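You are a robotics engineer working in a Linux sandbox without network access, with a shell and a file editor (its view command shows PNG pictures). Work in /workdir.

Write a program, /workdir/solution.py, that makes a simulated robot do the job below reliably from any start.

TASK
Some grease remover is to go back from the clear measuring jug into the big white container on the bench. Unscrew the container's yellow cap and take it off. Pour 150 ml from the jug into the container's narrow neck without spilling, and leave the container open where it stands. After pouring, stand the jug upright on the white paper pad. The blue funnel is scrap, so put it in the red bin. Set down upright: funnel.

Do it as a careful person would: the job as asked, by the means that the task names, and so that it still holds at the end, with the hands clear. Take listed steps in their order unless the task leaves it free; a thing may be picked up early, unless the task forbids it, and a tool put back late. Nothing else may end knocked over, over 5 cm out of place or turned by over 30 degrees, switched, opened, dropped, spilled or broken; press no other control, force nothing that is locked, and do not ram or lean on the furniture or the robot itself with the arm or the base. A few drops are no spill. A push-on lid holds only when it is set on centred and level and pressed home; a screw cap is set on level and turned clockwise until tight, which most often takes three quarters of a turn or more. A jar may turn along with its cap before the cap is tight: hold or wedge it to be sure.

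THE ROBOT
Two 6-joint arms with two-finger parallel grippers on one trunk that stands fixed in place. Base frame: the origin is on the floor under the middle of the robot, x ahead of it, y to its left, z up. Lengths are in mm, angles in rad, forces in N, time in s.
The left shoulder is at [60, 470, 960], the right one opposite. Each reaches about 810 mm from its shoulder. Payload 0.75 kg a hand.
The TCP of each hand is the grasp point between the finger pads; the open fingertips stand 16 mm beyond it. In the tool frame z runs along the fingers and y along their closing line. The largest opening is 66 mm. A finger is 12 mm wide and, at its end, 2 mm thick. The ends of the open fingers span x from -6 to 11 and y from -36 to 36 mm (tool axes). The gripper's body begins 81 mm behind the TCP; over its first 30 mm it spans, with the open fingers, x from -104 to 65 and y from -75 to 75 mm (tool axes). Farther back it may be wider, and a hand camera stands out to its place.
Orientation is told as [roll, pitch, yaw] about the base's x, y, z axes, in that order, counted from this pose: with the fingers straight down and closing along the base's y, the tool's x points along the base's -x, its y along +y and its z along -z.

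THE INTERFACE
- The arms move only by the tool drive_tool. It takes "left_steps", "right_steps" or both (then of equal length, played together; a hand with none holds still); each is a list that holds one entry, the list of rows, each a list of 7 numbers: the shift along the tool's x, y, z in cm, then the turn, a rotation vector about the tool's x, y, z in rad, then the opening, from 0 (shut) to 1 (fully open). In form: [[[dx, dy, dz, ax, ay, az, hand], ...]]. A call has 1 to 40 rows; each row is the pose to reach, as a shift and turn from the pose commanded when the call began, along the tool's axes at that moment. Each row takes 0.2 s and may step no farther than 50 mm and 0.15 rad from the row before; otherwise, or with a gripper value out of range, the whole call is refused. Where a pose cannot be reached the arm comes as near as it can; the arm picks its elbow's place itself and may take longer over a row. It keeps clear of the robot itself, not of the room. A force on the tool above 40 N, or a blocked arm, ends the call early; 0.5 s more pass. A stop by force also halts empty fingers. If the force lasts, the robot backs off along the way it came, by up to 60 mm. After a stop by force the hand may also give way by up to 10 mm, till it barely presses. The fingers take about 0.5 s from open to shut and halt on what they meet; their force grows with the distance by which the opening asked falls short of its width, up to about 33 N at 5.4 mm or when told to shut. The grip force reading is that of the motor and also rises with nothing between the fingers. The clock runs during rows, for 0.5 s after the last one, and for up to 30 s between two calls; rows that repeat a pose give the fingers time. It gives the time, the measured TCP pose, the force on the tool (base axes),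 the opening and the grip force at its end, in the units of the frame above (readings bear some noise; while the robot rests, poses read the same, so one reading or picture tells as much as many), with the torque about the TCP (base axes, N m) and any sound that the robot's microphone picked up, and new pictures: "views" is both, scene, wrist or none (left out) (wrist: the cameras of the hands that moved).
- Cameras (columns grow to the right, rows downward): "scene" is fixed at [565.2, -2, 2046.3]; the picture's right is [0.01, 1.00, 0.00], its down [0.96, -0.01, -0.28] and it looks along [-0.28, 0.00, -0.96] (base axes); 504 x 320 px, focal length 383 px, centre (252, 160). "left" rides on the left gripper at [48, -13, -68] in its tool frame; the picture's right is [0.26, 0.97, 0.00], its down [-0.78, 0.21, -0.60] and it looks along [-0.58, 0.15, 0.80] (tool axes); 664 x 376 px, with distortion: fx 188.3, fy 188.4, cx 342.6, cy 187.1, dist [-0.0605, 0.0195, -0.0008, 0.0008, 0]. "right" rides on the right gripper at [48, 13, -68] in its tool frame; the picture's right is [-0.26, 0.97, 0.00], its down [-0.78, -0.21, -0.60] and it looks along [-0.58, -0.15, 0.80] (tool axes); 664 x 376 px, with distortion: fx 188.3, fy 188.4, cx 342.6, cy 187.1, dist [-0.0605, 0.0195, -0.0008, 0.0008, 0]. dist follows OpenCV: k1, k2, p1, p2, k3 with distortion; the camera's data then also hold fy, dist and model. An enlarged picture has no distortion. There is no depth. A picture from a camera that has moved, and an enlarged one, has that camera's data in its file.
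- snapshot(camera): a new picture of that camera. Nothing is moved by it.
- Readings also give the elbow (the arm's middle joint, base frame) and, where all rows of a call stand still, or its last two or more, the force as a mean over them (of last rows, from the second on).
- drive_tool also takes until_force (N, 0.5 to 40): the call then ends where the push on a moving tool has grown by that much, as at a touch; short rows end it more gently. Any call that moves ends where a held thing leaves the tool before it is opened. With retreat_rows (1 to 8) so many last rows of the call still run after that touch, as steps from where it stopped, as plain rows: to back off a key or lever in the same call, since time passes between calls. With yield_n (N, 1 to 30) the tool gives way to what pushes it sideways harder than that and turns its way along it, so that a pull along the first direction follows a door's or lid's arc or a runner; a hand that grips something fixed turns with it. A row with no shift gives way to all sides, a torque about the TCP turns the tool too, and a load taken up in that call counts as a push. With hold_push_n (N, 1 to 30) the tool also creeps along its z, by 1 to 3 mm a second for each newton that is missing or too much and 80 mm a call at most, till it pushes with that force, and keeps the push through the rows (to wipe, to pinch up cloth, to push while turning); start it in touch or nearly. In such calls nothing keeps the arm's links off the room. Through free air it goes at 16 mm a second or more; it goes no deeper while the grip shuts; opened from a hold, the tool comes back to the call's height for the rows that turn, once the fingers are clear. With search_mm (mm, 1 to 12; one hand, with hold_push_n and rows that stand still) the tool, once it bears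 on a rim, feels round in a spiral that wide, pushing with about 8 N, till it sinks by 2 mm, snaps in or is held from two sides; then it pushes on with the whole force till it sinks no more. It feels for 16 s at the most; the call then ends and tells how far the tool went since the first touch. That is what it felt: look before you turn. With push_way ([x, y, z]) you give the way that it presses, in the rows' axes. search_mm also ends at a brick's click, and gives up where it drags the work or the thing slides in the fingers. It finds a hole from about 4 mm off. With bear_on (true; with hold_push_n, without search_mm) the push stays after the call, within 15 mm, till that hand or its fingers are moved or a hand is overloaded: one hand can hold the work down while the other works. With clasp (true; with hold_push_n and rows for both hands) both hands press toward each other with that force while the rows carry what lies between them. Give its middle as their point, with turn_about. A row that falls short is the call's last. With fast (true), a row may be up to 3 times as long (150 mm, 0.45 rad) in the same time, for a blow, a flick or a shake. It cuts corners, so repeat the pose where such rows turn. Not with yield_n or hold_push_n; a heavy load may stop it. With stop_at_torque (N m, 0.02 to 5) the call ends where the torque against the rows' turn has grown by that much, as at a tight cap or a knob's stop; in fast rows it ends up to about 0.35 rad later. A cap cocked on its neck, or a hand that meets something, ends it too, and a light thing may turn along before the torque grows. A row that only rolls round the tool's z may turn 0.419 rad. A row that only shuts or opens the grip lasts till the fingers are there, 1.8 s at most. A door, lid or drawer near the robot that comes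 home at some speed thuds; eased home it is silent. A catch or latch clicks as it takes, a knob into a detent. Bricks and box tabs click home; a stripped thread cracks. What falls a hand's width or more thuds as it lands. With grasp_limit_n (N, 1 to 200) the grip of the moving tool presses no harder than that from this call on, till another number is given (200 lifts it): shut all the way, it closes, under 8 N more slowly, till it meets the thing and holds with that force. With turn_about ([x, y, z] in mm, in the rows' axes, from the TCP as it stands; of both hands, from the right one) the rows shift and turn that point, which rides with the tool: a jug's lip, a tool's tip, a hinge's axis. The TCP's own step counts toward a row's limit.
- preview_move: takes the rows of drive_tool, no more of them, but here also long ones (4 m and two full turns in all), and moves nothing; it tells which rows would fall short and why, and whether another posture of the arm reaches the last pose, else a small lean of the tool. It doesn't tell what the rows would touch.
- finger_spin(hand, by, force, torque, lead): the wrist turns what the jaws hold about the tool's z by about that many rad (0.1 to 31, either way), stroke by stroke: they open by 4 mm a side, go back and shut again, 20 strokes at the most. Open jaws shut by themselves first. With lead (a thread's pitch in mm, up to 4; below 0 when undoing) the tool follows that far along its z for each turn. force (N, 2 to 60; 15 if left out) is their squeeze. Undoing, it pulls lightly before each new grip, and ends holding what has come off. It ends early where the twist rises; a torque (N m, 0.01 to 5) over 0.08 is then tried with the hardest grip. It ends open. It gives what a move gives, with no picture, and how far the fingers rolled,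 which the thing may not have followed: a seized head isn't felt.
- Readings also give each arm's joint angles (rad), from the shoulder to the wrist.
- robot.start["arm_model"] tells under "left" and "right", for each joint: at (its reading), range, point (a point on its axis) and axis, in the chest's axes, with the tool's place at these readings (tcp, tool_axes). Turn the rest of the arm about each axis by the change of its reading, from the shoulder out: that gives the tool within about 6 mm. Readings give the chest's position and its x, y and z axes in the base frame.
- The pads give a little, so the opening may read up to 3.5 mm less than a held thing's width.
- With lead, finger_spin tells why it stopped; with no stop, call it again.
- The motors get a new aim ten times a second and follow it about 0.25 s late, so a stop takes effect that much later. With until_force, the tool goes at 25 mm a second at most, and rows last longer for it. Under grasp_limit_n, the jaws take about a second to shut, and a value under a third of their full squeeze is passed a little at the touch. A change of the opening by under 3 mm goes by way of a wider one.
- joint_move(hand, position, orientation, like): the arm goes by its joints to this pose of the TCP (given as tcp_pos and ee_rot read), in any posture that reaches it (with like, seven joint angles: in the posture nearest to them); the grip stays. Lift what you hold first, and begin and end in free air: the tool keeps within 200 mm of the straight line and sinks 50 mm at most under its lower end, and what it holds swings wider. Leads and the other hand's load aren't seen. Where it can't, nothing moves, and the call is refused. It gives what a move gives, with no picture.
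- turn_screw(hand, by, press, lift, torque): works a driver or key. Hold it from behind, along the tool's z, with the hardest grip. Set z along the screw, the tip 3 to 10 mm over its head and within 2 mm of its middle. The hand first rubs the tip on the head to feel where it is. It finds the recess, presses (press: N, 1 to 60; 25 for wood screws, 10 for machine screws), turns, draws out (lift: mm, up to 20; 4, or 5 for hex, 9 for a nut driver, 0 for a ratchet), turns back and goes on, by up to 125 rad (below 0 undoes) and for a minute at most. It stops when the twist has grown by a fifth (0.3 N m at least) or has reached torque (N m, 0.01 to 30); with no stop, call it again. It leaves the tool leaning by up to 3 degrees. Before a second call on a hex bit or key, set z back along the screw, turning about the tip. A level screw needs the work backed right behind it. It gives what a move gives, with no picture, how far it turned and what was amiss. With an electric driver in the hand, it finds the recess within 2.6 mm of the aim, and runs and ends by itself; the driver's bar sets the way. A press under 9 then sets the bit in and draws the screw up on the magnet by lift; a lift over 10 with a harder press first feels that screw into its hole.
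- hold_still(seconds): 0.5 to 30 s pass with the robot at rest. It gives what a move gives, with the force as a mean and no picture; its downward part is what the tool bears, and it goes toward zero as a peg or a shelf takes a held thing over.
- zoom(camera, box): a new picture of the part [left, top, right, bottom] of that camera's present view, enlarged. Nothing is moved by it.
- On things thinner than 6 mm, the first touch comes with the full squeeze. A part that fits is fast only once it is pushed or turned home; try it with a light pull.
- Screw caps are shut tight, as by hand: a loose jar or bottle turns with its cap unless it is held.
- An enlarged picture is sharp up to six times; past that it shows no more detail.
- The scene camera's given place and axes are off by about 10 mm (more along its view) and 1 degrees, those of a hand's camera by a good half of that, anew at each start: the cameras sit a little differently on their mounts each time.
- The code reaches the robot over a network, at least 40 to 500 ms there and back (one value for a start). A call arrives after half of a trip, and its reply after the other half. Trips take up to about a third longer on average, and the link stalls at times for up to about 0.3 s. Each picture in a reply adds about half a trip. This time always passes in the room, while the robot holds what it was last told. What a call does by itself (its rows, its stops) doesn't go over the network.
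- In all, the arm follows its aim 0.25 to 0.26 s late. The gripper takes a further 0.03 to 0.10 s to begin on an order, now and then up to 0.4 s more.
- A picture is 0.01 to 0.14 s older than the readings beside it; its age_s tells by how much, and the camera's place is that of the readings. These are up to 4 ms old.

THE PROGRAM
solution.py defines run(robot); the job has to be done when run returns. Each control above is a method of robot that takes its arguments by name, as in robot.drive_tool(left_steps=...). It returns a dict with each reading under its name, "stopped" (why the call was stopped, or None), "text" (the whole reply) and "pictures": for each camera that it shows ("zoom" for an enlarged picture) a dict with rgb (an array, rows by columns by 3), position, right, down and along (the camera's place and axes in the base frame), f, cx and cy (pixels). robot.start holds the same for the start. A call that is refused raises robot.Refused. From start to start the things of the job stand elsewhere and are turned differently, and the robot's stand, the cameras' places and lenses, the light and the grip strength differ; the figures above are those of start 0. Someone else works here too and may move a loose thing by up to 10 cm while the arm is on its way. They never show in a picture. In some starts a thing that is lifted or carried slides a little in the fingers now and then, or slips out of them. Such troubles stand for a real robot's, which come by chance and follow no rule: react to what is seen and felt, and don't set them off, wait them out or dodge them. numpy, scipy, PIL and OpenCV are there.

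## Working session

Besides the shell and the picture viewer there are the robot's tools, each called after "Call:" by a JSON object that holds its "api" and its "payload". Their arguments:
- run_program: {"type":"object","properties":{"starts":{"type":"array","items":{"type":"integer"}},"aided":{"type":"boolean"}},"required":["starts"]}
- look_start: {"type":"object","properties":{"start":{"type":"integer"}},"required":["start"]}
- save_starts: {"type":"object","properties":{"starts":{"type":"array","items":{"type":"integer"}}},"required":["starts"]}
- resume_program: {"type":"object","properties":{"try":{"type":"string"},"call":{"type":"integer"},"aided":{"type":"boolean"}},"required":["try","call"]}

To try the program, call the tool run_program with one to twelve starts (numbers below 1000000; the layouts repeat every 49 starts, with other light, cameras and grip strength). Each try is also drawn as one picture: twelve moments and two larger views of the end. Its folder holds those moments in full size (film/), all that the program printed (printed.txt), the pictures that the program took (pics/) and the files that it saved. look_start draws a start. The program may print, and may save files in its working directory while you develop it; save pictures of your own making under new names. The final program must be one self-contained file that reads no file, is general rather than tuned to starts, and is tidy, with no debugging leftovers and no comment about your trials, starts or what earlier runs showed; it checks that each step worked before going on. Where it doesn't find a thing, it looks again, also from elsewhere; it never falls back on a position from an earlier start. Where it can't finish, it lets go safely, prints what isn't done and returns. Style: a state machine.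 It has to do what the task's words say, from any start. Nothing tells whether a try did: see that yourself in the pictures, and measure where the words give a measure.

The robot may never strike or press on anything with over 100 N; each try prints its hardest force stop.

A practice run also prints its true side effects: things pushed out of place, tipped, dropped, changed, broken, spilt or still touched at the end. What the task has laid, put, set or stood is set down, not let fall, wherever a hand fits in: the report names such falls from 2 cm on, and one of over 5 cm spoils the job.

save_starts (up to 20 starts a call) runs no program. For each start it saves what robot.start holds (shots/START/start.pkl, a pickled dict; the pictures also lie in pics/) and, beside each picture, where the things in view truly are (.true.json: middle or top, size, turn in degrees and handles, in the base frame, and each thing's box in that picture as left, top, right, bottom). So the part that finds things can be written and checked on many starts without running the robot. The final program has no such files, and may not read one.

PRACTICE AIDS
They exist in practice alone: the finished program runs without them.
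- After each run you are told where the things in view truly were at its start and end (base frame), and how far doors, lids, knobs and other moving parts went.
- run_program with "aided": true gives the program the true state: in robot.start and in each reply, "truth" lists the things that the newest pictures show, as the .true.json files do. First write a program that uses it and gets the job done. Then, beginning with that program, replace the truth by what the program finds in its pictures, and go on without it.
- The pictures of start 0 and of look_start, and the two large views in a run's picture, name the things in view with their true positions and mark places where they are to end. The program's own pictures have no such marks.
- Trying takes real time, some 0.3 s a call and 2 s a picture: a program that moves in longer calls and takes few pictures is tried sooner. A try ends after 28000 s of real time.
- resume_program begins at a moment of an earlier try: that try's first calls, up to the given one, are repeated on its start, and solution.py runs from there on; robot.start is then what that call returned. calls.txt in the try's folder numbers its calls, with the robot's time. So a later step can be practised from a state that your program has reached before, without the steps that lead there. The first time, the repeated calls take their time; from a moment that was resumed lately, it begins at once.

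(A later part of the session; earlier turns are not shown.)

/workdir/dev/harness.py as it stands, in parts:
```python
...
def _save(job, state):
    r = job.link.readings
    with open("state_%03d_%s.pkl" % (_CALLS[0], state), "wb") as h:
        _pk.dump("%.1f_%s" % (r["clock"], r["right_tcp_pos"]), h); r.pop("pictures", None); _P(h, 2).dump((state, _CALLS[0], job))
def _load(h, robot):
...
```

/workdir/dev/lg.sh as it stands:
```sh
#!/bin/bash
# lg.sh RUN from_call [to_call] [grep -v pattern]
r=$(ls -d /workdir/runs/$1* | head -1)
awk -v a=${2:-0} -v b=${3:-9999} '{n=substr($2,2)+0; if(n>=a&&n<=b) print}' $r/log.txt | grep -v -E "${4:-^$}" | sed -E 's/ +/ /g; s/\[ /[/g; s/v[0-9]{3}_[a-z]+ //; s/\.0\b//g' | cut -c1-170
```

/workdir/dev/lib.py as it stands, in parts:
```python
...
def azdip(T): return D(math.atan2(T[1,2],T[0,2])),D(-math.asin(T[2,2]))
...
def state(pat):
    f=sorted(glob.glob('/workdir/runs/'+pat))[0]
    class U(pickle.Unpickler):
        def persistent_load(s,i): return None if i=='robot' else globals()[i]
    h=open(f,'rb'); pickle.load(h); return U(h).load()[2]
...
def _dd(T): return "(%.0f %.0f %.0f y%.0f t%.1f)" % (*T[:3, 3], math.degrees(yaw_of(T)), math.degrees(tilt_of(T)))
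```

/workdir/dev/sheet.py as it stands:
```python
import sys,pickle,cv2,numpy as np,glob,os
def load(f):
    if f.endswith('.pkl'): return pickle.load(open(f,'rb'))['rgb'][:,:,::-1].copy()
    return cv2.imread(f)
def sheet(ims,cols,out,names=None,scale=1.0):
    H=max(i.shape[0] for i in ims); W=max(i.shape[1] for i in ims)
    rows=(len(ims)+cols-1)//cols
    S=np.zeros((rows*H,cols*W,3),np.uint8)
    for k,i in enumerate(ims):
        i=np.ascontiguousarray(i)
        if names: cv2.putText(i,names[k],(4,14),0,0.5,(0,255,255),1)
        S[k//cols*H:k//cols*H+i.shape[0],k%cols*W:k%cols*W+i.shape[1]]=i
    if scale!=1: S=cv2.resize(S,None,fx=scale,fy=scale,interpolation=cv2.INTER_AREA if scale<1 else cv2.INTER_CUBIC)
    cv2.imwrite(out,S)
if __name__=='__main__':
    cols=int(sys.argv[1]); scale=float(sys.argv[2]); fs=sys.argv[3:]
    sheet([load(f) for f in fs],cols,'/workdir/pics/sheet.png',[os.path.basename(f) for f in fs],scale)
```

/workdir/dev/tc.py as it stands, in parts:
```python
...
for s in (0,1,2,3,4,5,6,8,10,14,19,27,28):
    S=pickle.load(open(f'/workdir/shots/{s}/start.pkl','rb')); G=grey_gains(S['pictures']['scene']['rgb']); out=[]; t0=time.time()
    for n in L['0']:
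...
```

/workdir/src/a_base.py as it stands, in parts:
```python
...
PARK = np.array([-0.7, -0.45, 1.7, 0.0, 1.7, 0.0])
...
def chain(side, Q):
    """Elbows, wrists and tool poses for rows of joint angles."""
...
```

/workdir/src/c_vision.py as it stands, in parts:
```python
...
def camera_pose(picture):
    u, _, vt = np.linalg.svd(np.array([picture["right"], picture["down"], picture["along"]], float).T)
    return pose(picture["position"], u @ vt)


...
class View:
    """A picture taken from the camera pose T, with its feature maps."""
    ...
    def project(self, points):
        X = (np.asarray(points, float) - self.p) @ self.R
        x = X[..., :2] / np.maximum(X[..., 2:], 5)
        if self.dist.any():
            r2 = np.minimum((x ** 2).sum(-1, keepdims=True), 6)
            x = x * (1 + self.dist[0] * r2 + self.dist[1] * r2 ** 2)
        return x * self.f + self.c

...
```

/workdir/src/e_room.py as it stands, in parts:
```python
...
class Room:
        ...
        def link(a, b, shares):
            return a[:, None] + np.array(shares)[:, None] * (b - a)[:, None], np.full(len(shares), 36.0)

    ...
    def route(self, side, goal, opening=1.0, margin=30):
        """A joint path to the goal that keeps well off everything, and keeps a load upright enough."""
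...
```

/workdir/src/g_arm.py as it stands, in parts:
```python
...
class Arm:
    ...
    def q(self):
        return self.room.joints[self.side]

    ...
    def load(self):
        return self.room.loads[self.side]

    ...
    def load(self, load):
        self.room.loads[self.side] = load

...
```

Call:
{"api": "run_program", "payload": {"starts": [0,7,26,30,2,6,8,9,10,11], "aided": true}}

```text
start 0: the program ran to its end; ended at 441 s after 268 calls; force stops 0; side effects: none; picture: runs/034_start0/film.png
truly, at the start (base frame, mm): grease remover container middle [353.0, 58.0, 941.0], turned -164.0 degrees; measuring jug middle [339.0, -191.0, 872.0], turned -72.0 degrees; inspection pad middle [527.0, -143.0, 804.0], turned -30.0 degrees; funnel middle [514.0, 403.0, 862.0], turned 168.0 degrees; reject bin top [555.0, 90.0, 804.0], turned 0.0 degrees; lid middle [353.0, 58.0, 1075.0], turned -165.0 degrees
truly, at the end (base frame, mm): grease remover container middle [355.0, 60.0, 941.0], turned -165.0 degrees; measuring jug middle [529.0, -155.0, 881.0], turned -80.0 degrees; inspection pad middle [527.0, -143.0, 804.0], turned -30.0 degrees; funnel middle [544.0, 112.0, 866.0], turned 139.0 degrees
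truly, parts that move: tool drawer slides from 0 (shut) to 360 (open) mm: 0 at the start, 0 to 0 on the way, 0 at the end; height gauge lever turns from 0 (shut) to 60 (open) degrees: -0 at the start, -0 to -0 on the way, -0 at the end; gauge platen slides from 0 (shut) to 55 (open) mm: -0 at the start, -0 to -0 on the way, -0 at the end; air valve turns from 0 (shut) to 90 (open) degrees: 0 at the start, 0 to 0 on the way, 0 at the end; belt speed dial turns from 0 (shut) to 120 (open) degrees: 60 at the start, 60 to 60 on the way, 60 at the end; emergency stop button slides from 0 (shut) to 8 (open) mm: 0 at the start, 0 to 0 on the way, 0 at the end; return chain switch turns from 0 (shut) to 60 (open) degrees: 0 at the start, 0 to 0 on the way, 0 at the end; main switch turns from 0 (shut) to 90 (open) degrees: 90 at the start, 90 to 90 on the way, 90 at the end
Poured 142 ml
ml 302.32423448804536 160.24759733924088 real 1958

start 7: the program ran to its end; ended at 427 s after 286 calls; force stops 0; side effects: none; picture: runs/034_start7/film.png
truly, at the start (base frame, mm): grease remover container middle [308.0, 50.0, 941.0], turned 90.0 degrees; measuring jug middle [304.0, -236.0, 872.0], turned -108.0 degrees; inspection pad middle [411.0, -447.0, 804.0], turned 45.0 degrees; funnel middle [476.0, 255.0, 862.0], turned 125.0 degrees; reject bin top [463.0, 10.0, 804.0], turned 0.0 degrees; steel ring middle [607.0, 490.0, 893.0], turned -20.0 degrees; air valve middle [592.0, -450.0, 860.0], turned to 0.0 degrees (shut 0.0, open 90.0); lid middle [308.0, 50.0, 1075.0], turned 90.0 degrees
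truly, at the end (base frame, mm): grease remover container middle [312.0, 49.0, 941.0], turned 90.0 degrees; measuring jug middle [417.0, -457.0, 881.0], turned -87.0 degrees; inspection pad middle [411.0, -447.0, 804.0], turned 45.0 degrees; funnel middle [473.0, 40.0, 866.0], turned 45.0 degrees; reject bin top [463.0, 10.0, 804.0], turned 0.0 degrees
truly, parts that move: air valve turns from 0 (shut) to 90 (open) degrees: 0 at the start, 0 to 0 on the way, 0 at the end; height gauge lever turns from 0 (shut) to 60 (open) degrees: -0 at the start, -0 to -0 on the way, -0 at the end; gauge platen slides from 0 (shut) to 55 (open) mm: -0 at the start, -0 to -0 on the way, -0 at the end; height gauge zero button slides from 0 (shut) to 4 (open) mm: -0 at the start, -0 to -0 on the way, -0 at the end; tool drawer slides from 0 (shut) to 360 (open) mm: 0 at the start, 0 to 0 on the way, 0 at the end; belt speed dial turns from 0 (shut) to 120 (open) degrees: 60 at the start, 60 to 60 on the way, 60 at the end; reset button slides from 0 (shut) to 4 (open) mm: -0 at the start, -0 to -0 on the way, -0 at the end; emergency stop button slides from 0 (shut) to 8 (open) mm: 0 at the start, 0 to 0 on the way, 0 at the end
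Poured 151 ml
ml 305.72116758572133 154.99177323361005 real 2073

start 26: the program ran to its end; ended at 460 s after 330 calls; force stops 0; side effects: none; picture: runs/034_start26/film.png
truly, at the start (base frame, mm): grease remover container middle [437.0, 59.0, 941.0], turned 92.0 degrees; measuring jug middle [447.0, -224.0, 872.0], turned -50.0 degrees; inspection pad middle [652.0, -237.0, 804.0], turned -89.0 degrees; funnel middle [517.0, 264.0, 862.0], turned -18.0 degrees; reject bin top [605.0, 34.0, 804.0], turned 0.0 degrees; lid middle [437.0, 59.0, 1075.0], turned 92.0 degrees
truly, at the end (base frame, mm): grease remover container middle [438.0, 54.0, 941.0], turned 91.0 degrees; measuring jug middle [651.0, -244.0, 881.0], turned -82.0 degrees; inspection pad middle [652.0, -237.0, 804.0], turned -89.0 degrees; funnel middle [603.0, 54.0, 866.0], turned -76.0 degrees; reject bin top [605.0, 34.0, 804.0], turned 0.0 degrees
truly, parts that move: height gauge lever turns from 0 (shut) to 60 (open) degrees: -0 at the start, -0 to -0 on the way, -0 at the end; gauge platen slides from 0 (shut) to 55 (open) mm: -0 at the start, -0 to -0 on the way, -0 at the end; height gauge zero button slides from 0 (shut) to 4 (open) mm: -0 at the start, -0 to -0 on the way, -0 at the end; tool drawer slides from 0 (shut) to 360 (open) mm: 0 at the start, 0 to 0 on the way, 0 at the end; air valve turns from 0 (shut) to 90 (open) degrees: 0 at the start, 0 to 0 on the way, 0 at the end; emergency stop button slides from 0 (shut) to 8 (open) mm: 0 at the start, 0 to 0 on the way, 0 at the end; belt speed dial turns from 0 (shut) to 120 (open) degrees: 60 at the start, 60 to 60 on the way, 60 at the end; reset button slides from 0 (shut) to 4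 (open) mm: -0 at the start, -0 to -0 on the way, -0 at the end
#79 lay_cap: Setback: the right arm did not get through: it fell short
Poured 145 ml
ml 302.69863208826246 158.00386247928355 real 2225

start 30: the program ran to its end; ended at 664 s after 387 calls; force stops 0; side effects: none; picture: runs/034_start30/film.png
truly, at the start (base frame, mm): grease remover container middle [356.0, 23.0, 941.0], turned 124.0 degrees; measuring jug middle [354.0, -272.0, 872.0], turned -179.0 degrees; inspection pad middle [537.0, -317.0, 804.0], turned -11.0 degrees; funnel middle [449.0, 344.0, 862.0], turned -108.0 degrees; reject bin top [555.0, 42.0, 804.0], turned 0.0 degrees; steel ring middle [657.0, 490.0, 893.0], turned -20.0 degrees
truly, at the end (base frame, mm): grease remover container middle [358.0, 22.0, 941.0], turned 124.0 degrees; measuring jug middle [533.0, -330.0, 881.0], turned -91.0 degrees; inspection pad middle [537.0, -317.0, 804.0], turned -11.0 degrees; funnel middle [554.0, 58.0, 866.0], turned -82.0 degrees
truly, parts that move: height gauge lever turns from 0 (shut) to 60 (open) degrees: -0 at the start, -0 to -0 on the way, -0 at the end; gauge platen slides from 0 (shut) to 55 (open) mm: -0 at the start, -0 to -0 on the way, -0 at the end; tool drawer slides from 0 (shut) to 360 (open) mm: 0 at the start, 0 to 0 on the way, 0 at the end; mastering button slides from 0 (shut) to 4 (open) mm: -0 at the start, -0 to -0 on the way, -0 at the end; reset button slides from 0 (shut) to 4 (open) mm: -0 at the start, -0 to -0 on the way, -0 at the end; air valve turns from 0 (shut) to 90 (open) degrees: 0 at the start, 0 to 0 on the way, 0 at the end; gauge start button slides from 0 (shut) to 4 (open) mm: -0 at the start, -0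 to -0 on the way, -0 at the end; belt speed dial turns from 0 (shut) to 120 (open) degrees: 60 at the start, 60 to 60 on the way, 60 at the end
#238 pour: Setback: the lip does not come to rest over the neck
#282 pour: Setback: the lip does not come to rest over the neck
Poured 143 ml
ml 304.01176673483025 161.4169088980087 real 2591

start 2: the program ran to its end; ended at 456 s after 351 calls; force stops 0; side effects: none; picture: runs/034_start2/film.png
truly, at the start (base frame, mm): grease remover container middle [309.0, 50.0, 941.0], turned 90.0 degrees; measuring jug middle [309.0, -240.0, 872.0], turned -90.0 degrees; inspection pad middle [522.0, -287.0, 804.0], turned -95.0 degrees; funnel middle [337.0, 340.0, 862.0], turned 154.0 degrees; reject bin top [464.0, 10.0, 804.0], turned 0.0 degrees; steel ring middle [607.0, 490.0, 893.0], turned -20.0 degrees; air valve middle [592.0, -450.0, 860.0], turned to 0.0 degrees (shut 0.0, open 90.0); lid middle [309.0, 50.0, 1075.0], turned 90.0 degrees
truly, at the end (base frame, mm): grease remover container middle [314.0, 49.0, 941.0], turned 90.0 degrees; measuring jug middle [527.0, -304.0, 881.0], turned -88.0 degrees; inspection pad middle [522.0, -287.0, 804.0], turned -95.0 degrees; funnel middle [454.0, 29.0, 866.0], turned -131.0 degrees; lid middle [390.0, -399.0, 811.0], turned 44.0 degrees
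truly, parts that move: air valve turns from 0 (shut) to 90 (open) degrees: 0 at the start, 0 to 0 on the way, 0 at the end; height gauge lever turns from 0 (shut) to 60 (open) degrees: -0 at the start, -0 to -0 on the way, -0 at the end; gauge platen slides from 0 (shut) to 55 (open) mm: -0 at the start, -0 to -0 on the way, -0 at the end; height gauge zero button slides from 0 (shut) to 4 (open) mm: -0 at the start, -0 to -0 on the way, -0 at the end; tool drawer slides from 0 (shut) to 360 (open) mm: 0 at the start, 0 to 0 on the way, 0 at the end; emergency stop button slides from 0 (shut) to 8 (open) mm: 0 at the start, 0 to 0 on the way, 0 at the end; belt speed dial turns from 0 (shut) to 120 (open) degrees: 60 at the start, 60 to 60 on the way, 60 at the end; reset button slides from 0 (shut) to 4 (open) mm: -0 at the start, -0 to -0 on the way, -0 at the end
Poured 145 ml
ml 304.8381847577595 159.69606726764212 real 2186

start 6: the program ran to its end; ended at 158 s after 88 calls; force stops 5, the hardest at 76 N; side effects: none; picture: runs/034_start6/film.png
truly, at the start (base frame, mm): grease remover container middle [283.0, -56.0, 941.0], turned -92.0 degrees; measuring jug middle [305.0, -243.0, 872.0], turned 7.0 degrees; inspection pad middle [410.0, -480.0, 804.0], turned 126.0 degrees; funnel middle [331.0, 193.0, 862.0], turned -50.0 degrees; reject bin top [467.0, -40.0, 804.0], turned 0.0 degrees; steel ring middle [607.0, 440.0, 893.0], turned -20.0 degrees; air valve middle [592.0, -500.0, 860.0], turned to 0.0 degrees (shut 0.0, open 90.0); lid middle [283.0, -56.0, 1075.0], turned -92.0 degrees
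truly, at the end (base frame, mm): grease remover container middle [284.0, -57.0, 941.0], turned -89.0 degrees; measuring jug middle [305.0, -243.0, 872.0], turned 7.0 degrees; inspection pad middle [410.0, -480.0, 804.0], turned 126.0 degrees; funnel middle [331.0, 193.0, 862.0], turned -50.0 degrees; reject bin top [467.0, -40.0, 804.0], turned 0.0 degrees; lid middle [447.0, 292.0, 811.0], turned -146.0 degrees; steel ring middle [607.0, 440.0, 893.0], turned -20.0 degrees; steel ring middle [695.0, 440.0, 893.0], turned -65.0 degrees; gauge platen middle [612.0, 0.0, 838.0], slid to -0.0 (shut 0.0, open 55.0); height gauge zero button middle [697.0, 45.0, 839.0], slid to -0.0 (shut 0.0, open 4.0); reject bin middle [467.0, -40.0, 862.0], turned 0.0 degrees; height gauge middle [632.0, 0.0, 905.0], turned -90.0 degrees; height gauge lever middle [610.0, -43.0, 938.0], turned to -0.0 degrees (shut 0.0, open 60.0)
truly, parts that move: air valve turns from 0 (shut) to 90 (open) degrees: 0 at the start, 0 to 0 on the way, 0 at the end; height gauge lever turns from 0 (shut) to 60 (open) degrees: -0 at the start, -0 to -0 on the way, -0 at the end; tool drawer slides from 0 (shut) to 360 (open) mm: 0 at the start, 0 to 0 on the way, 0 at the end; gauge platen slides from 0 (shut) to 55 (open) mm: -0 at the start, -0 to -0 on the way, -0 at the end; height gauge zero button slides from 0 (shut) to 4 (open) mm: -0 at the start, -0 to -0 on the way, -0 at the end
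#80 survey: Setback: the left arm did not get through: stopped in row 6 (left hand): the force on the tool passed its limit at 47 N (the readings are from after the stop); the commanded pose is now the measured one
#82 survey: Setback: the left arm did not get through: stopped in row 4 (left hand): the force on the tool passed its limit at 76 N (the readings are from after the stop); the commanded pose is now the measured one
#84 survey: Setback: the left arm did not get through: stopped in row 4 (left hand): the force on the tool passed its limit at 74 N (the readings are from after the stop); the commanded pose is now the measured one
#86 survey: Setback: the left arm did not get through: stopped in row 4 (left hand): the force on the tool passed its limit at 70 N (the readings are from after the stop); the commanded pose is now the measured one
#88 survey: the left arm did not get through: stopped in row 4 (left hand): the force on the tool passed its limit at 52 N (the readings are from after the stop); the commanded pose is now the measured one
Not done: the cap is not off the container
Not done: 150 ml are not poured
Not done: the jug is not on the pad
Not done: the funnel is not upright in the bin
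Poured 0 ml
ml None 320.0 real 283

start 8: the program ran to its end; ended at 452 s after 360 calls; force stops 0; side effects: none; picture: runs/034_start8/film.png
truly, at the start (base frame, mm): grease remover container middle [299.0, 50.0, 941.0], turned 90.0 degrees; measuring jug middle [314.0, -286.0, 872.0], turned -90.0 degrees; inspection pad middle [475.0, -434.0, 804.0], turned 97.0 degrees; funnel middle [544.0, 214.0, 862.0], turned -13.0 degrees; reject bin top [454.0, 10.0, 804.0], turned 0.0 degrees; steel ring middle [607.0, 490.0, 893.0], turned -20.0 degrees; air valve middle [592.0, -450.0, 860.0], turned to 0.0 degrees (shut 0.0, open 90.0); lid middle [299.0, 50.0, 1075.0], turned 90.0 degrees
truly, at the end (base frame, mm): grease remover container middle [300.0, 48.0, 941.0], turned 91.0 degrees; measuring jug middle [475.0, -444.0, 881.0], turned -86.0 degrees; inspection pad middle [475.0, -434.0, 804.0], turned 97.0 degrees; funnel middle [460.0, 15.0, 866.0], turned -57.0 degrees
truly, parts that move: air valve turns from 0 (shut) to 90 (open) degrees: 0 at the start, 0 to 0 on the way, 0 at the end; height gauge lever turns from 0 (shut) to 60 (open) degrees: -0 at the start, -0 to -0 on the way, -0 at the end; gauge platen slides from 0 (shut) to 55 (open) mm: -0 at the start, -0 to -0 on the way, -0 at the end; height gauge zero button slides from 0 (shut) to 4 (open) mm: -0 at the start, -0 to -0 on the way, -0 at the end; tool drawer slides from 0 (shut) to 360 (open) mm: 0 at the start, 0 to 0 on the way, 0 at the end; reset button slides from 0 (shut) to 4 (open) mm: -0 at the start, -0 to -0 on the way, -0 at the end; belt speed dial turns from 0 (shut) to 120 (open) degrees: 60 at the start, 60 to 60 on the way, 60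 at the end; emergency stop button slides from 0 (shut) to 8 (open) mm: 0 at the start, 0 to 0 on the way, 0 at the end
Poured 147 ml
ml 306.74230357556337 160.12802020906543 real 2215

start 9: the program ran to its end; ended at 547 s after 337 calls; force stops 0; side effects: none; picture: runs/034_start9/film.png
truly, at the start (base frame, mm): grease remover container middle [285.0, 50.0, 941.0], turned 90.0 degrees; measuring jug middle [338.0, -225.0, 872.0], turned 21.0 degrees; inspection pad middle [454.0, -397.0, 804.0], turned -10.0 degrees; funnel middle [368.0, 278.0, 862.0], turned 145.0 degrees; reject bin top [440.0, 10.0, 804.0], turned 0.0 degrees; steel ring middle [607.0, 490.0, 893.0], turned -20.0 degrees; air valve middle [592.0, -450.0, 860.0], turned to 0.0 degrees (shut 0.0, open 90.0); lid middle [285.0, 50.0, 1075.0], turned 90.0 degrees
truly, at the end (base frame, mm): grease remover container middle [289.0, 48.0, 941.0], turned 89.0 degrees; measuring jug middle [443.0, -404.0, 881.0], turned -122.0 degrees; inspection pad middle [454.0, -397.0, 804.0], turned -10.0 degrees; funnel middle [436.0, 24.0, 866.0], turned 108.0 degrees; lid middle [303.0, -366.0, 811.0], turned 31.0 degrees
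truly, parts that move: air valve turns from 0 (shut) to 90 (open) degrees: 0 at the start, 0 to 0 on the way, 0 at the end; height gauge lever turns from 0 (shut) to 60 (open) degrees: -0 at the start, -0 to -0 on the way, -0 at the end; gauge platen slides from 0 (shut) to 55 (open) mm: -0 at the start, -0 to -0 on the way, -0 at the end; height gauge zero button slides from 0 (shut) to 4 (open) mm: -0 at the start, -0 to -0 on the way, -0 at the end; tool drawer slides from 0 (shut) to 360 (open) mm: 0 at the start, 0 to 0 on the way, 0 at the end; emergency stop button slides from 0 (shut) to 8 (open) mm: 0 at the start, 0 to 0 on the way, 0 at the end; belt speed dial turns from 0 (shut) to 120 (open) degrees: 60 at the start, 60 to 60 on the way, 60 at the end; reset button slides from 0 (shut) to 4 (open) mm: -0 at the start, -0 to -0 on the way, -0 at the end
Poured 150 ml
ml 305.0500788309392 155.1653347153493 real 2464

start 10: the program ran to its end; ended at 437 s after 277 calls; force stops 0; side effects: none; picture: runs/034_start10/film.png
truly, at the start (base frame, mm): grease remover container middle [350.0, 24.0, 941.0], turned 90.0 degrees; measuring jug middle [327.0, -334.0, 872.0], turned 20.0 degrees; inspection pad middle [517.0, -288.0, 804.0], turned -108.0 degrees; funnel middle [388.0, 296.0, 862.0], turned -79.0 degrees; reject bin top [505.0, -16.0, 804.0], turned 0.0 degrees; steel ring middle [607.0, 440.0, 893.0], turned -20.0 degrees; air valve middle [592.0, -500.0, 860.0], turned to 0.0 degrees (shut 0.0, open 90.0)
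truly, at the end (base frame, mm): grease remover container middle [351.0, 22.0, 941.0], turned 91.0 degrees; measuring jug middle [513.0, -309.0, 881.0], turned -100.0 degrees; inspection pad middle [517.0, -288.0, 804.0], turned -108.0 degrees; funnel middle [515.0, 7.0, 866.0], turned -48.0 degrees
truly, parts that move: air valve turns from 0 (shut) to 90 (open) degrees: 0 at the start, 0 to 0 on the way, 0 at the end; height gauge lever turns from 0 (shut) to 60 (open) degrees: -0 at the start, -0 to -0 on the way, -0 at the end; gauge platen slides from 0 (shut) to 55 (open) mm: -0 at the start, -0 to -0 on the way, -0 at the end; height gauge zero button slides from 0 (shut) to 4 (open) mm: -0 at the start, -0 to -0 on the way, -0 at the end; tool drawer slides from 0 (shut) to 360 (open) mm: 0 at the start, 0 to 0 on the way, 0 at the end; mastering button slides from 0 (shut) to 4 (open) mm: -0 at the start, -0 to -0 on the way, -0 at the end; emergency stop button slides from 0 (shut) to 8 (open) mm: 0 at the start, 0 to 0 on the way, 0 at the end; belt speed dial turns from 0 (shut) to 120 (open) degrees: 60 at the start, 60 to 60 on the way, 60 at the end
#216 survey: Setback: the right arm did not get through: it fell short
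Poured 148 ml
ml 307.2072626603825 159.1141960225826 real 2169

start 11: the program ran to its end; ended at 493 s after 304 calls; force stops 0; side effects: none; picture: runs/034_start11/film.png
truly, at the start (base frame, mm): grease remover container middle [339.0, 97.0, 941.0], turned 84.0 degrees; measuring jug middle [363.0, -242.0, 872.0], turned -48.0 degrees; inspection pad middle [568.0, -171.0, 804.0], turned 158.0 degrees; funnel middle [445.0, 302.0, 862.0], turned -99.0 degrees; reject bin top [555.0, 40.0, 804.0], turned 0.0 degrees; lid middle [339.0, 97.0, 1075.0], turned 84.0 degrees; steel ring middle [657.0, 490.0, 893.0], turned -20.0 degrees
truly, at the end (base frame, mm): grease remover container middle [342.0, 96.0, 941.0], turned 84.0 degrees; measuring jug middle [575.0, -187.0, 881.0], turned -67.0 degrees; inspection pad middle [568.0, -171.0, 804.0], turned 158.0 degrees; funnel middle [559.0, 56.0, 866.0], turned -59.0 degrees
truly, parts that move: height gauge lever turns from 0 (shut) to 60 (open) degrees: -0 at the start, -0 to -0 on the way, -0 at the end; gauge platen slides from 0 (shut) to 55 (open) mm: -0 at the start, -0 to -0 on the way, -0 at the end; height gauge zero button slides from 0 (shut) to 4 (open) mm: -0 at the start, -0 to -0 on the way, -0 at the end; tool drawer slides from 0 (shut) to 360 (open) mm: 0 at the start, 0 to 0 on the way, 0 at the end; air valve turns from 0 (shut) to 90 (open) degrees: 0 at the start, 0 to 0 on the way, 0 at the end; emergency stop button slides from 0 (shut) to 8 (open) mm: 0 at the start, 0 to 0 on the way, 0 at the end; belt speed dial turns from 0 (shut) to 120 (open) degrees: 60 at the start, 60 to 60 on the way, 60 at the end; reset button slides from 0 (shut) to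 4 (open) mm: -0 at the start, -0 to -0 on the way, -0 at the end
Poured 146 ml
ml 307.3049442058709 160.859417855731 real 2076
```

```bash
cd /workdir; dev/lg.sh 034_start6 60 90; echo; grep -h -B3 -A3 TEXT runs/034_start{26,10}/log.txt | cut -c1-330; grep -c TEXT runs/034*/log.txt
```

```text
 115.7 #60 mv left [279. -47. 1119.] err [0. -2.5 -6.8] 0.6deg w 46.1 F [1, 0.7, -10.5] bend 1.09
 115.7 #60 STATE release_container cpu 13 real 207
 117.1 #61 grip right [285. -130. 1009.] err [2.9 0.5 1.2] 0.6deg w 45.4 F [-3.8, -1.6, -0.5] bend 2.06
 118.6 #62 mv right [280. -188. 1038.] err [-2.7 -2.2 -3.4] 0.9deg w 45.4 F [11.2, 8.4, -1] bend 2.10
 126.1 #64 mv right [249. -628. 1158.] err [1.3 0.1 2.9] 0.6deg w 45.4 F [2.4, -1.1, -7.2] bend 1.50
 126.1 #64 STATE lay_cap cpu 13 real 226
 126.1 #64 plan lay the cap down left 1
 134 #66 mv left [446. 302. 891.] err [-4.4 1.8 3.8] 0.8deg w 46.1 F [1.9, -1.4, 4.4] bend 2.00
 135.5 #67 mv left [452. 300. 858.] err [1.1 0.4 -0. ] 0.2deg w 46.1 F [2.9, 1.3, 5.5] bend 2.00
 136.5 #68 mv left [450. 299. 847.] err [-0.7 -1.1 -0.3] 0.1deg w 46.1 F [4.4, 1.6, 6] bend 2.01
 137.4 #69 mv left [450. 299. 844.] err [-0.9 -1.1 0.1] 0.1deg w 46.1 F [3.8, 1.4, 6.7] bend 2.01
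 138.2 #70 mv left [450. 299. 840.] err [-0.5 -1.3 0. ] 0.2deg w 46.1 F [4.6, -0.2, 5.7] bend 2.01
 139.1 #71 mv left [450. 299. 835.] err [-0.6 -1.1 -0.2] 0.2deg w 46.1 F [3.6, 1.9, 5] bend 2.01
 139.9 #72 mv left [450. 299. 832.] err [-0.1 -1.1 -0. ] 0.1deg w 46.1 F [3.2, 0.6, 5.6] bend 2.01
 140.8 #73 mv left [449. 298. 827.] err [-1.2 -1.5 -0.4] 0.2deg w 46.1 F [3.5, 0.3, 5.9] bend 2.02
 141.6 #74 mv left [449. 298. 823.] err [-1.7 -1.5 -0.6] 0.2deg w 46.1 F [3.5, 1.5, 5.3] bend 2.02
 142.5 #75 mv left [449. 298. 820.] err [-1.5 -1.6 0.3] 0.2deg w 46.1 F [0.8, 0.7, 7.2] bend 2.02
 143.3 #76 mv left [450. 298. 819.] err [-0.4 -1.8 3.7] 0.5deg w 46.1 F [-2.7, 2, 13.6] bend 2.02
 144.2 #77 mv left [450. 298. 819.] err [-0.6 -1.8 2.6] 0.3deg w 46.1 F [-1.5, 0.6, 8.1] bend 2.02
 146 #78 grip left [450. 298. 820.] err [-0.4 -2.2 3. ] 0.4deg w 65.9 F [0.1, -1.6, 1.8] bend 2.02
 146 #78 STATE survey cpu 14 real 266
 147.7 #79 mv left [429. 332. 877.] err [-0.7 2.4 -7.6] 1.1deg w 65.9 F [14, -3.3, -7.7] bend 2.08
 147.7 #80 STOP stopped in row 6 (left hand): the force on the tool passed its limit at 47 N (the readings are from after the stop); the commanded pose is now the measure
 149.4 #80 SETBACK the left arm did not get through: stopped in row 6 (left hand): the force on the tool passed its limit at 47 N (the readings are from after the stop); 
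 149.4 #80 STATE survey cpu 14 real 271
 150.3 #82 STOP stopped in row 4 (left hand): the force on the tool passed its limit at 76 N (the readings are from after the stop); the commanded pose is now the measure
 151.6 #82 SETBACK the left arm did not get through: stopped in row 4 (left hand): the force on the tool passed its limit at 76 N (the readings are from after the stop); 
 151.6 #82 STATE survey cpu 14 real 274
 152.4 #84 STOP stopped in row 4 (left hand): the force on the tool passed its limit at 74 N (the readings are from after the stop); the commanded pose is now the measure
 153.8 #84 SETBACK the left arm did not get through: stopped in row 4 (left hand): the force on the tool passed its limit at 74 N (the readings are from after the stop); 
 153.8 #84 STATE survey cpu 14 real 277
 154.7 #86 STOP stopped in row 4 (left hand): the force on the tool passed its limit at 70 N (the readings are from after the stop); the commanded pose is now the measure
 156 #86 SETBACK the left arm did not get through: stopped in row 4 (left hand): the force on the tool passed its limit at 70 N (the readings are from after the stop); th
 156 #86 STATE survey cpu 14 real 280
 156.9 #88 STOP stopped in row 4 (left hand): the force on the tool passed its limit at 52 N (the readings are from after the stop); the commanded pose is now the measure
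 158.2 #88 SETBACK the left arm did not get through: stopped in row 4 (left hand): the force on the tool passed its limit at 52 N (the readings are from after the stop); 

 149.3 #78   mv left [ 246.  627. 1158.] err [-2.5 -1.8  3.8] 1.6deg w 44.9 F [1.9, 0.2, -7.8] bend 1.51
 149.3 #78 STATE lay_cap cpu 14 real 270
 149.3 #78 plan lay the cap down right 1.2
 149.3 #79 TEXT ["right hand out of reach, approached as far as the arm can: row 17 (row 17: the arm can't take that pose from this posture; short by 5.0 mm and 0.017 rad)"]
 153.7 #79 SETBACK the right arm did not get through: it fell short
 153.7 #79 STATE survey cpu 14 real 280
 153.7 #79 plan hold the load aside right 1.1
--
 338.7 #214   mv right [ 438. -370.  912.] err [ 0.6  1.1 -5.1] 0.5deg w 32.8 F [10.3, 4.3, -10.9] bend 2.41
 338.7 #214 STATE survey cpu 60 real 1960
 340.3 #215   mv right [ 376. -363.  929.] err [1.2 1.8 1.2] 0.3deg w 32.8 F [9.9, 6.9, -11.3] bend 2.56
 340.3 #216 TEXT ["right hand out of reach, approached as far as the arm can: row 11 (row 11: the arm can't take that pose from this posture; short by 19.0 mm and 0.035 rad)"]
 343.5 #216 SETBACK the right arm did not get through: it fell short
 343.5 #216 STATE survey cpu 60 real 1967
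 348.7 #218   mv right [ 249. -628. 1150.] err [ 1.3 -0.1 -4.1] 1.0deg w 32.8 F [-6.3, 6.9, -11.8] bend 1.51
runs/034_start0/log.txt:0
runs/034_start10/log.txt:1
runs/034_start11/log.txt:0
runs/034_start2/log.txt:0
runs/034_start26/log.txt:1
runs/034_start30/log.txt:0
runs/034_start6/log.txt:0
runs/034_start7/log.txt:0
runs/034_start8/log.txt:0
runs/034_start9/log.txt:0
```

View /workdir/runs/034_start6/film.png

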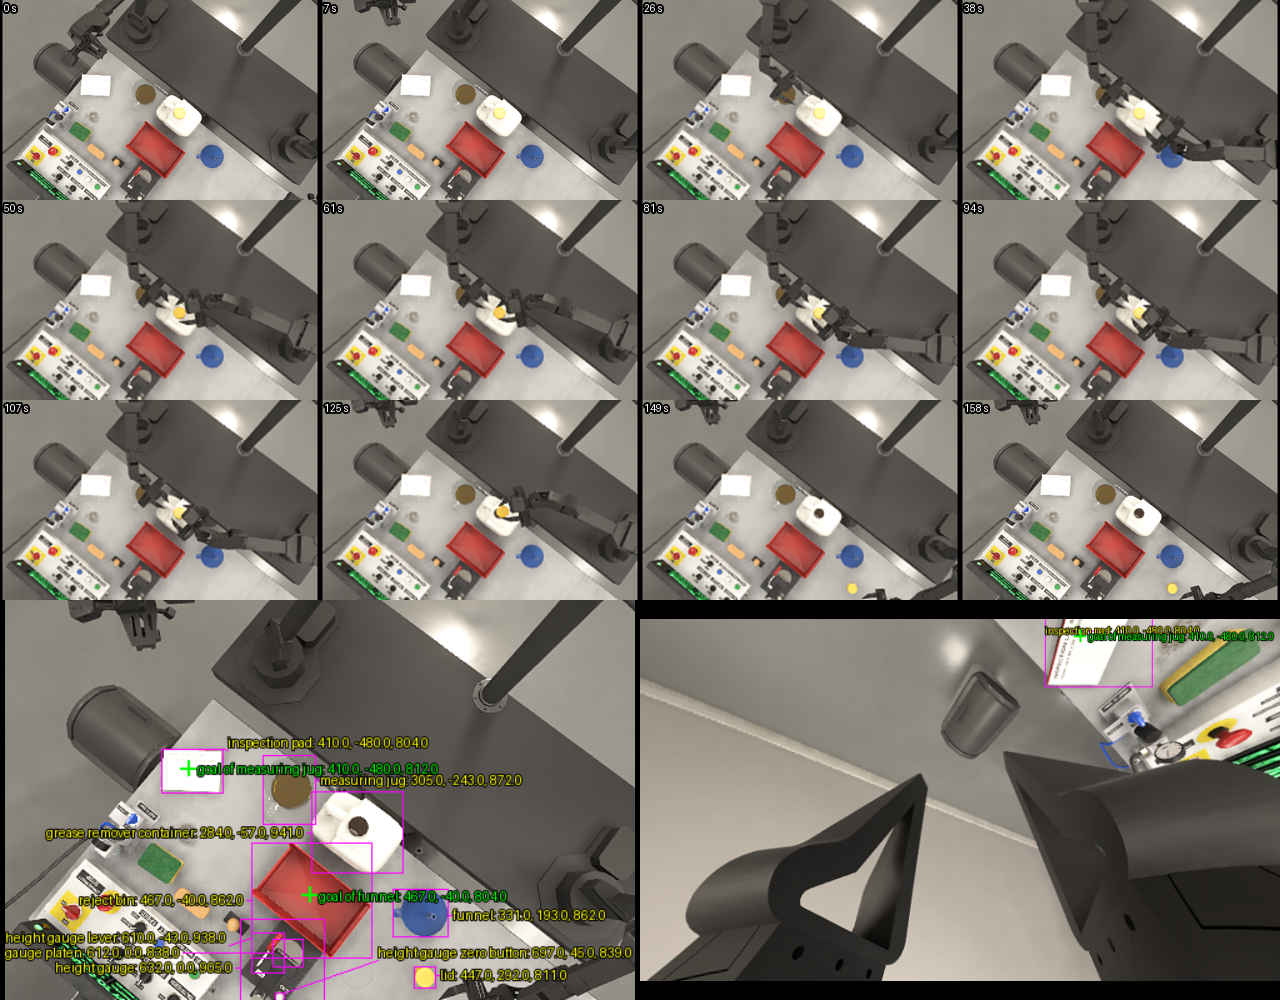

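```bash
cd /workdir; ls runs/034_start6 | tail -8; ls runs/034_start6/pics | tail -5;  ls runs/034_start6/film; python3 - <<'E'
exec(open('/workdir/dev/lib.py').read())
for n in ('078','080','082','084','086'):
    j=state(f'034_start6/state_{n}_survey.pkl'); a=j.arms['left']
    e,w,T=chain('left',a.q); print(n,a.q.round(2),'tcp',T[0,:3,3].round(0),azdip(T[0]),'wrist',w[0].round(0),'elbow',e[0].round(0), j.link.readings['left_ft_force'], j.link.readings['left_wrist_torque'])
print({k:_dd(v) for k,v in j.room.things.items()})
j=state(f'034_start6/state_080_survey.pkl')
Q=j.room.route('left',PARK); e,w,T=chain('left',Q[:8]); print(T[:,:3,3].round(0), w.round(0))
E
python3 - <<'E'
import cv2,glob
a=cv2.imread(sorted(glob.glob('/workdir/shots/6/pics/*scene.png'))[0]); cv2.imwrite('/workdir/pics/sheet.png',cv2.resize(a,None,fx=2.5,fy=2.5,interpolation=cv2.INTER_CUBIC))
E
```

```text
v040_rcap.jpg
v040_rcap.pk
v046_rcap.jpg
v046_rcap.pk
v051_rcap.jpg
v051_rcap.pk
v056_rcap.jpg
v056_rcap.pk
059_zoom.png
066_zoom.json
066_zoom.png
073_zoom.json
073_zoom.png
00_0s.png
01_7s.png
02_26s.png
03_38s.png
04_50s.png
05_61s.png
06_81s.png
07_94s.png
08_107s.png
09_125s.png
10_149s.png
11_158s.png
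078 [ 0.18  0.36  2.22 -1.56 -0.53  0.88] tcp [450. 298. 820.] (-58, 47) wrist [377. 414. 965.] elbow [ 220.  442. 1219.] [0.1, -1.6, 1.8] [0.33, -0.05, 0.12]
080 [ 0.05  0.1   2.25 -1.78 -0.44  1.14] tcp [475. 367. 904.] (-38, 44) wrist [ 362.  456. 1043.] elbow [ 148.  466. 1253.] [-14.1, 0.9, 3.8] [0.47, -0.22, 0.71]
082 [ 0.07  0.09  2.26 -1.74 -0.39  1.13] tcp [474. 366. 902.] (-36, 44) wrist [ 358.  450. 1042.] elbow [ 146.  464. 1253.] [-15.9, 1.8, 4.3] [0.46, -0.13, 0.73]
084 [ 0.1   0.09  2.27 -1.71 -0.33  1.15] tcp [475. 365. 901.] (-32, 45) wrist [ 355.  442. 1041.] elbow [ 145.  462. 1254.] [-1.1, -1.2, -2.6] [0.03, 0.03, -0.04]
086 [ 0.12  0.08  2.28 -1.67 -0.27  1.15] tcp [475. 365. 900.] (-29, 45) wrist [ 351.  434. 1040.] elbow [ 143.  460. 1254.] [-13.9, 2.5, 9.2] [0.19, -0.26, 0.27]
{'container': '(285 -52 800 y-92 t0.0)', 'jug': '(294 -240 800 y7 t0.0)', 'pad': '(413 -472 800 y126 t0.0)', 'funnel': '(326 208 800 y-50 t0.0)', 'bin': '(469 -34 800 y0 t0.0)', 'cap': '(449 300 800 y36 t0.0)'}
[[475. 367. 904.]
 [489. 384. 916.]
 [502. 402. 927.]
 [513. 420. 940.]
 [522. 440. 952.]
 [529. 460. 965.]
 [534. 481. 977.]
 [537. 503. 989.]] [[ 362.  456. 1043.]
 [ 364.  461. 1050.]
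 [ 366.  467. 1058.]
 [ 367.  473. 1065.]
 [ 368.  479. 1073.]
 [ 369.  485. 1081.]
 [ 369.  491. 1089.]
 [ 369.  498. 1097.]]
```

View /workdir/pics/sheet.png

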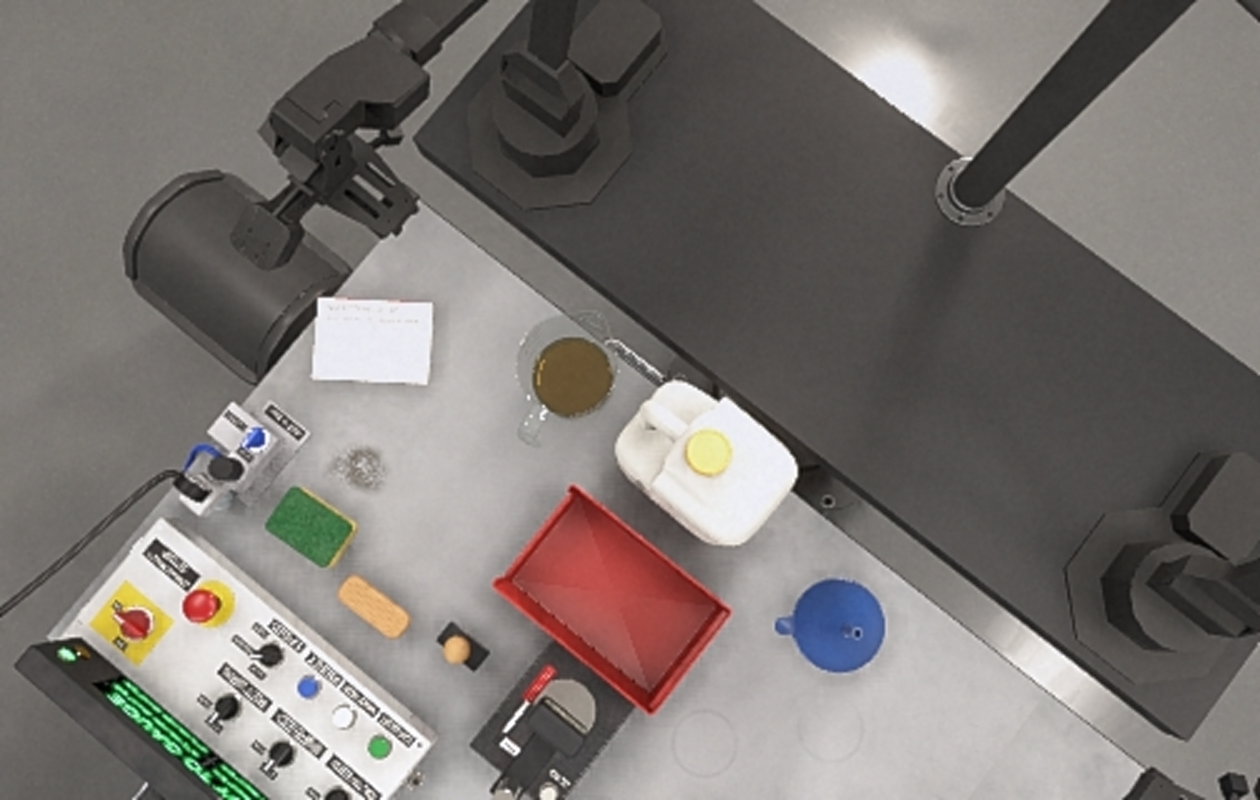

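```bash
cd /workdir; python3 - <<'E'
exec(open('/workdir/dev/lib.py').read())
ims=[]
for s in (6,0,7,30):
    st=pickle.load(open(f'/workdir/shots/{s}/start.pkl','rb'))
    for cam in ('left',):
        p=st['pictures'][cam]; v=View(p,camera_pose(p),np.ones(3,np.float32)); im=cv2.resize(p['rgb'][:,:,::-1],None,fx=1.5,fy=1.5,interpolation=cv2.INTER_CUBIC)
        for x in range(300,801,100):
            for y in range(200,601,100):
                u=v.project(np.array([x,y,800.]))*1.5
                if 0<u[0]<996 and 0<u[1]<564: cv2.circle(im,tuple(u.astype(int)),2,(0,0,255),-1); cv2.putText(im,f'{x//100},{y//100}',tuple(u.astype(int)),0,.35,(0,0,255),1)
        ims.append(im)
sheet(ims,2,'/workdir/pics/sheet.png',['6','0','7','30'],1.0)
E
```

```text
(no output)
```

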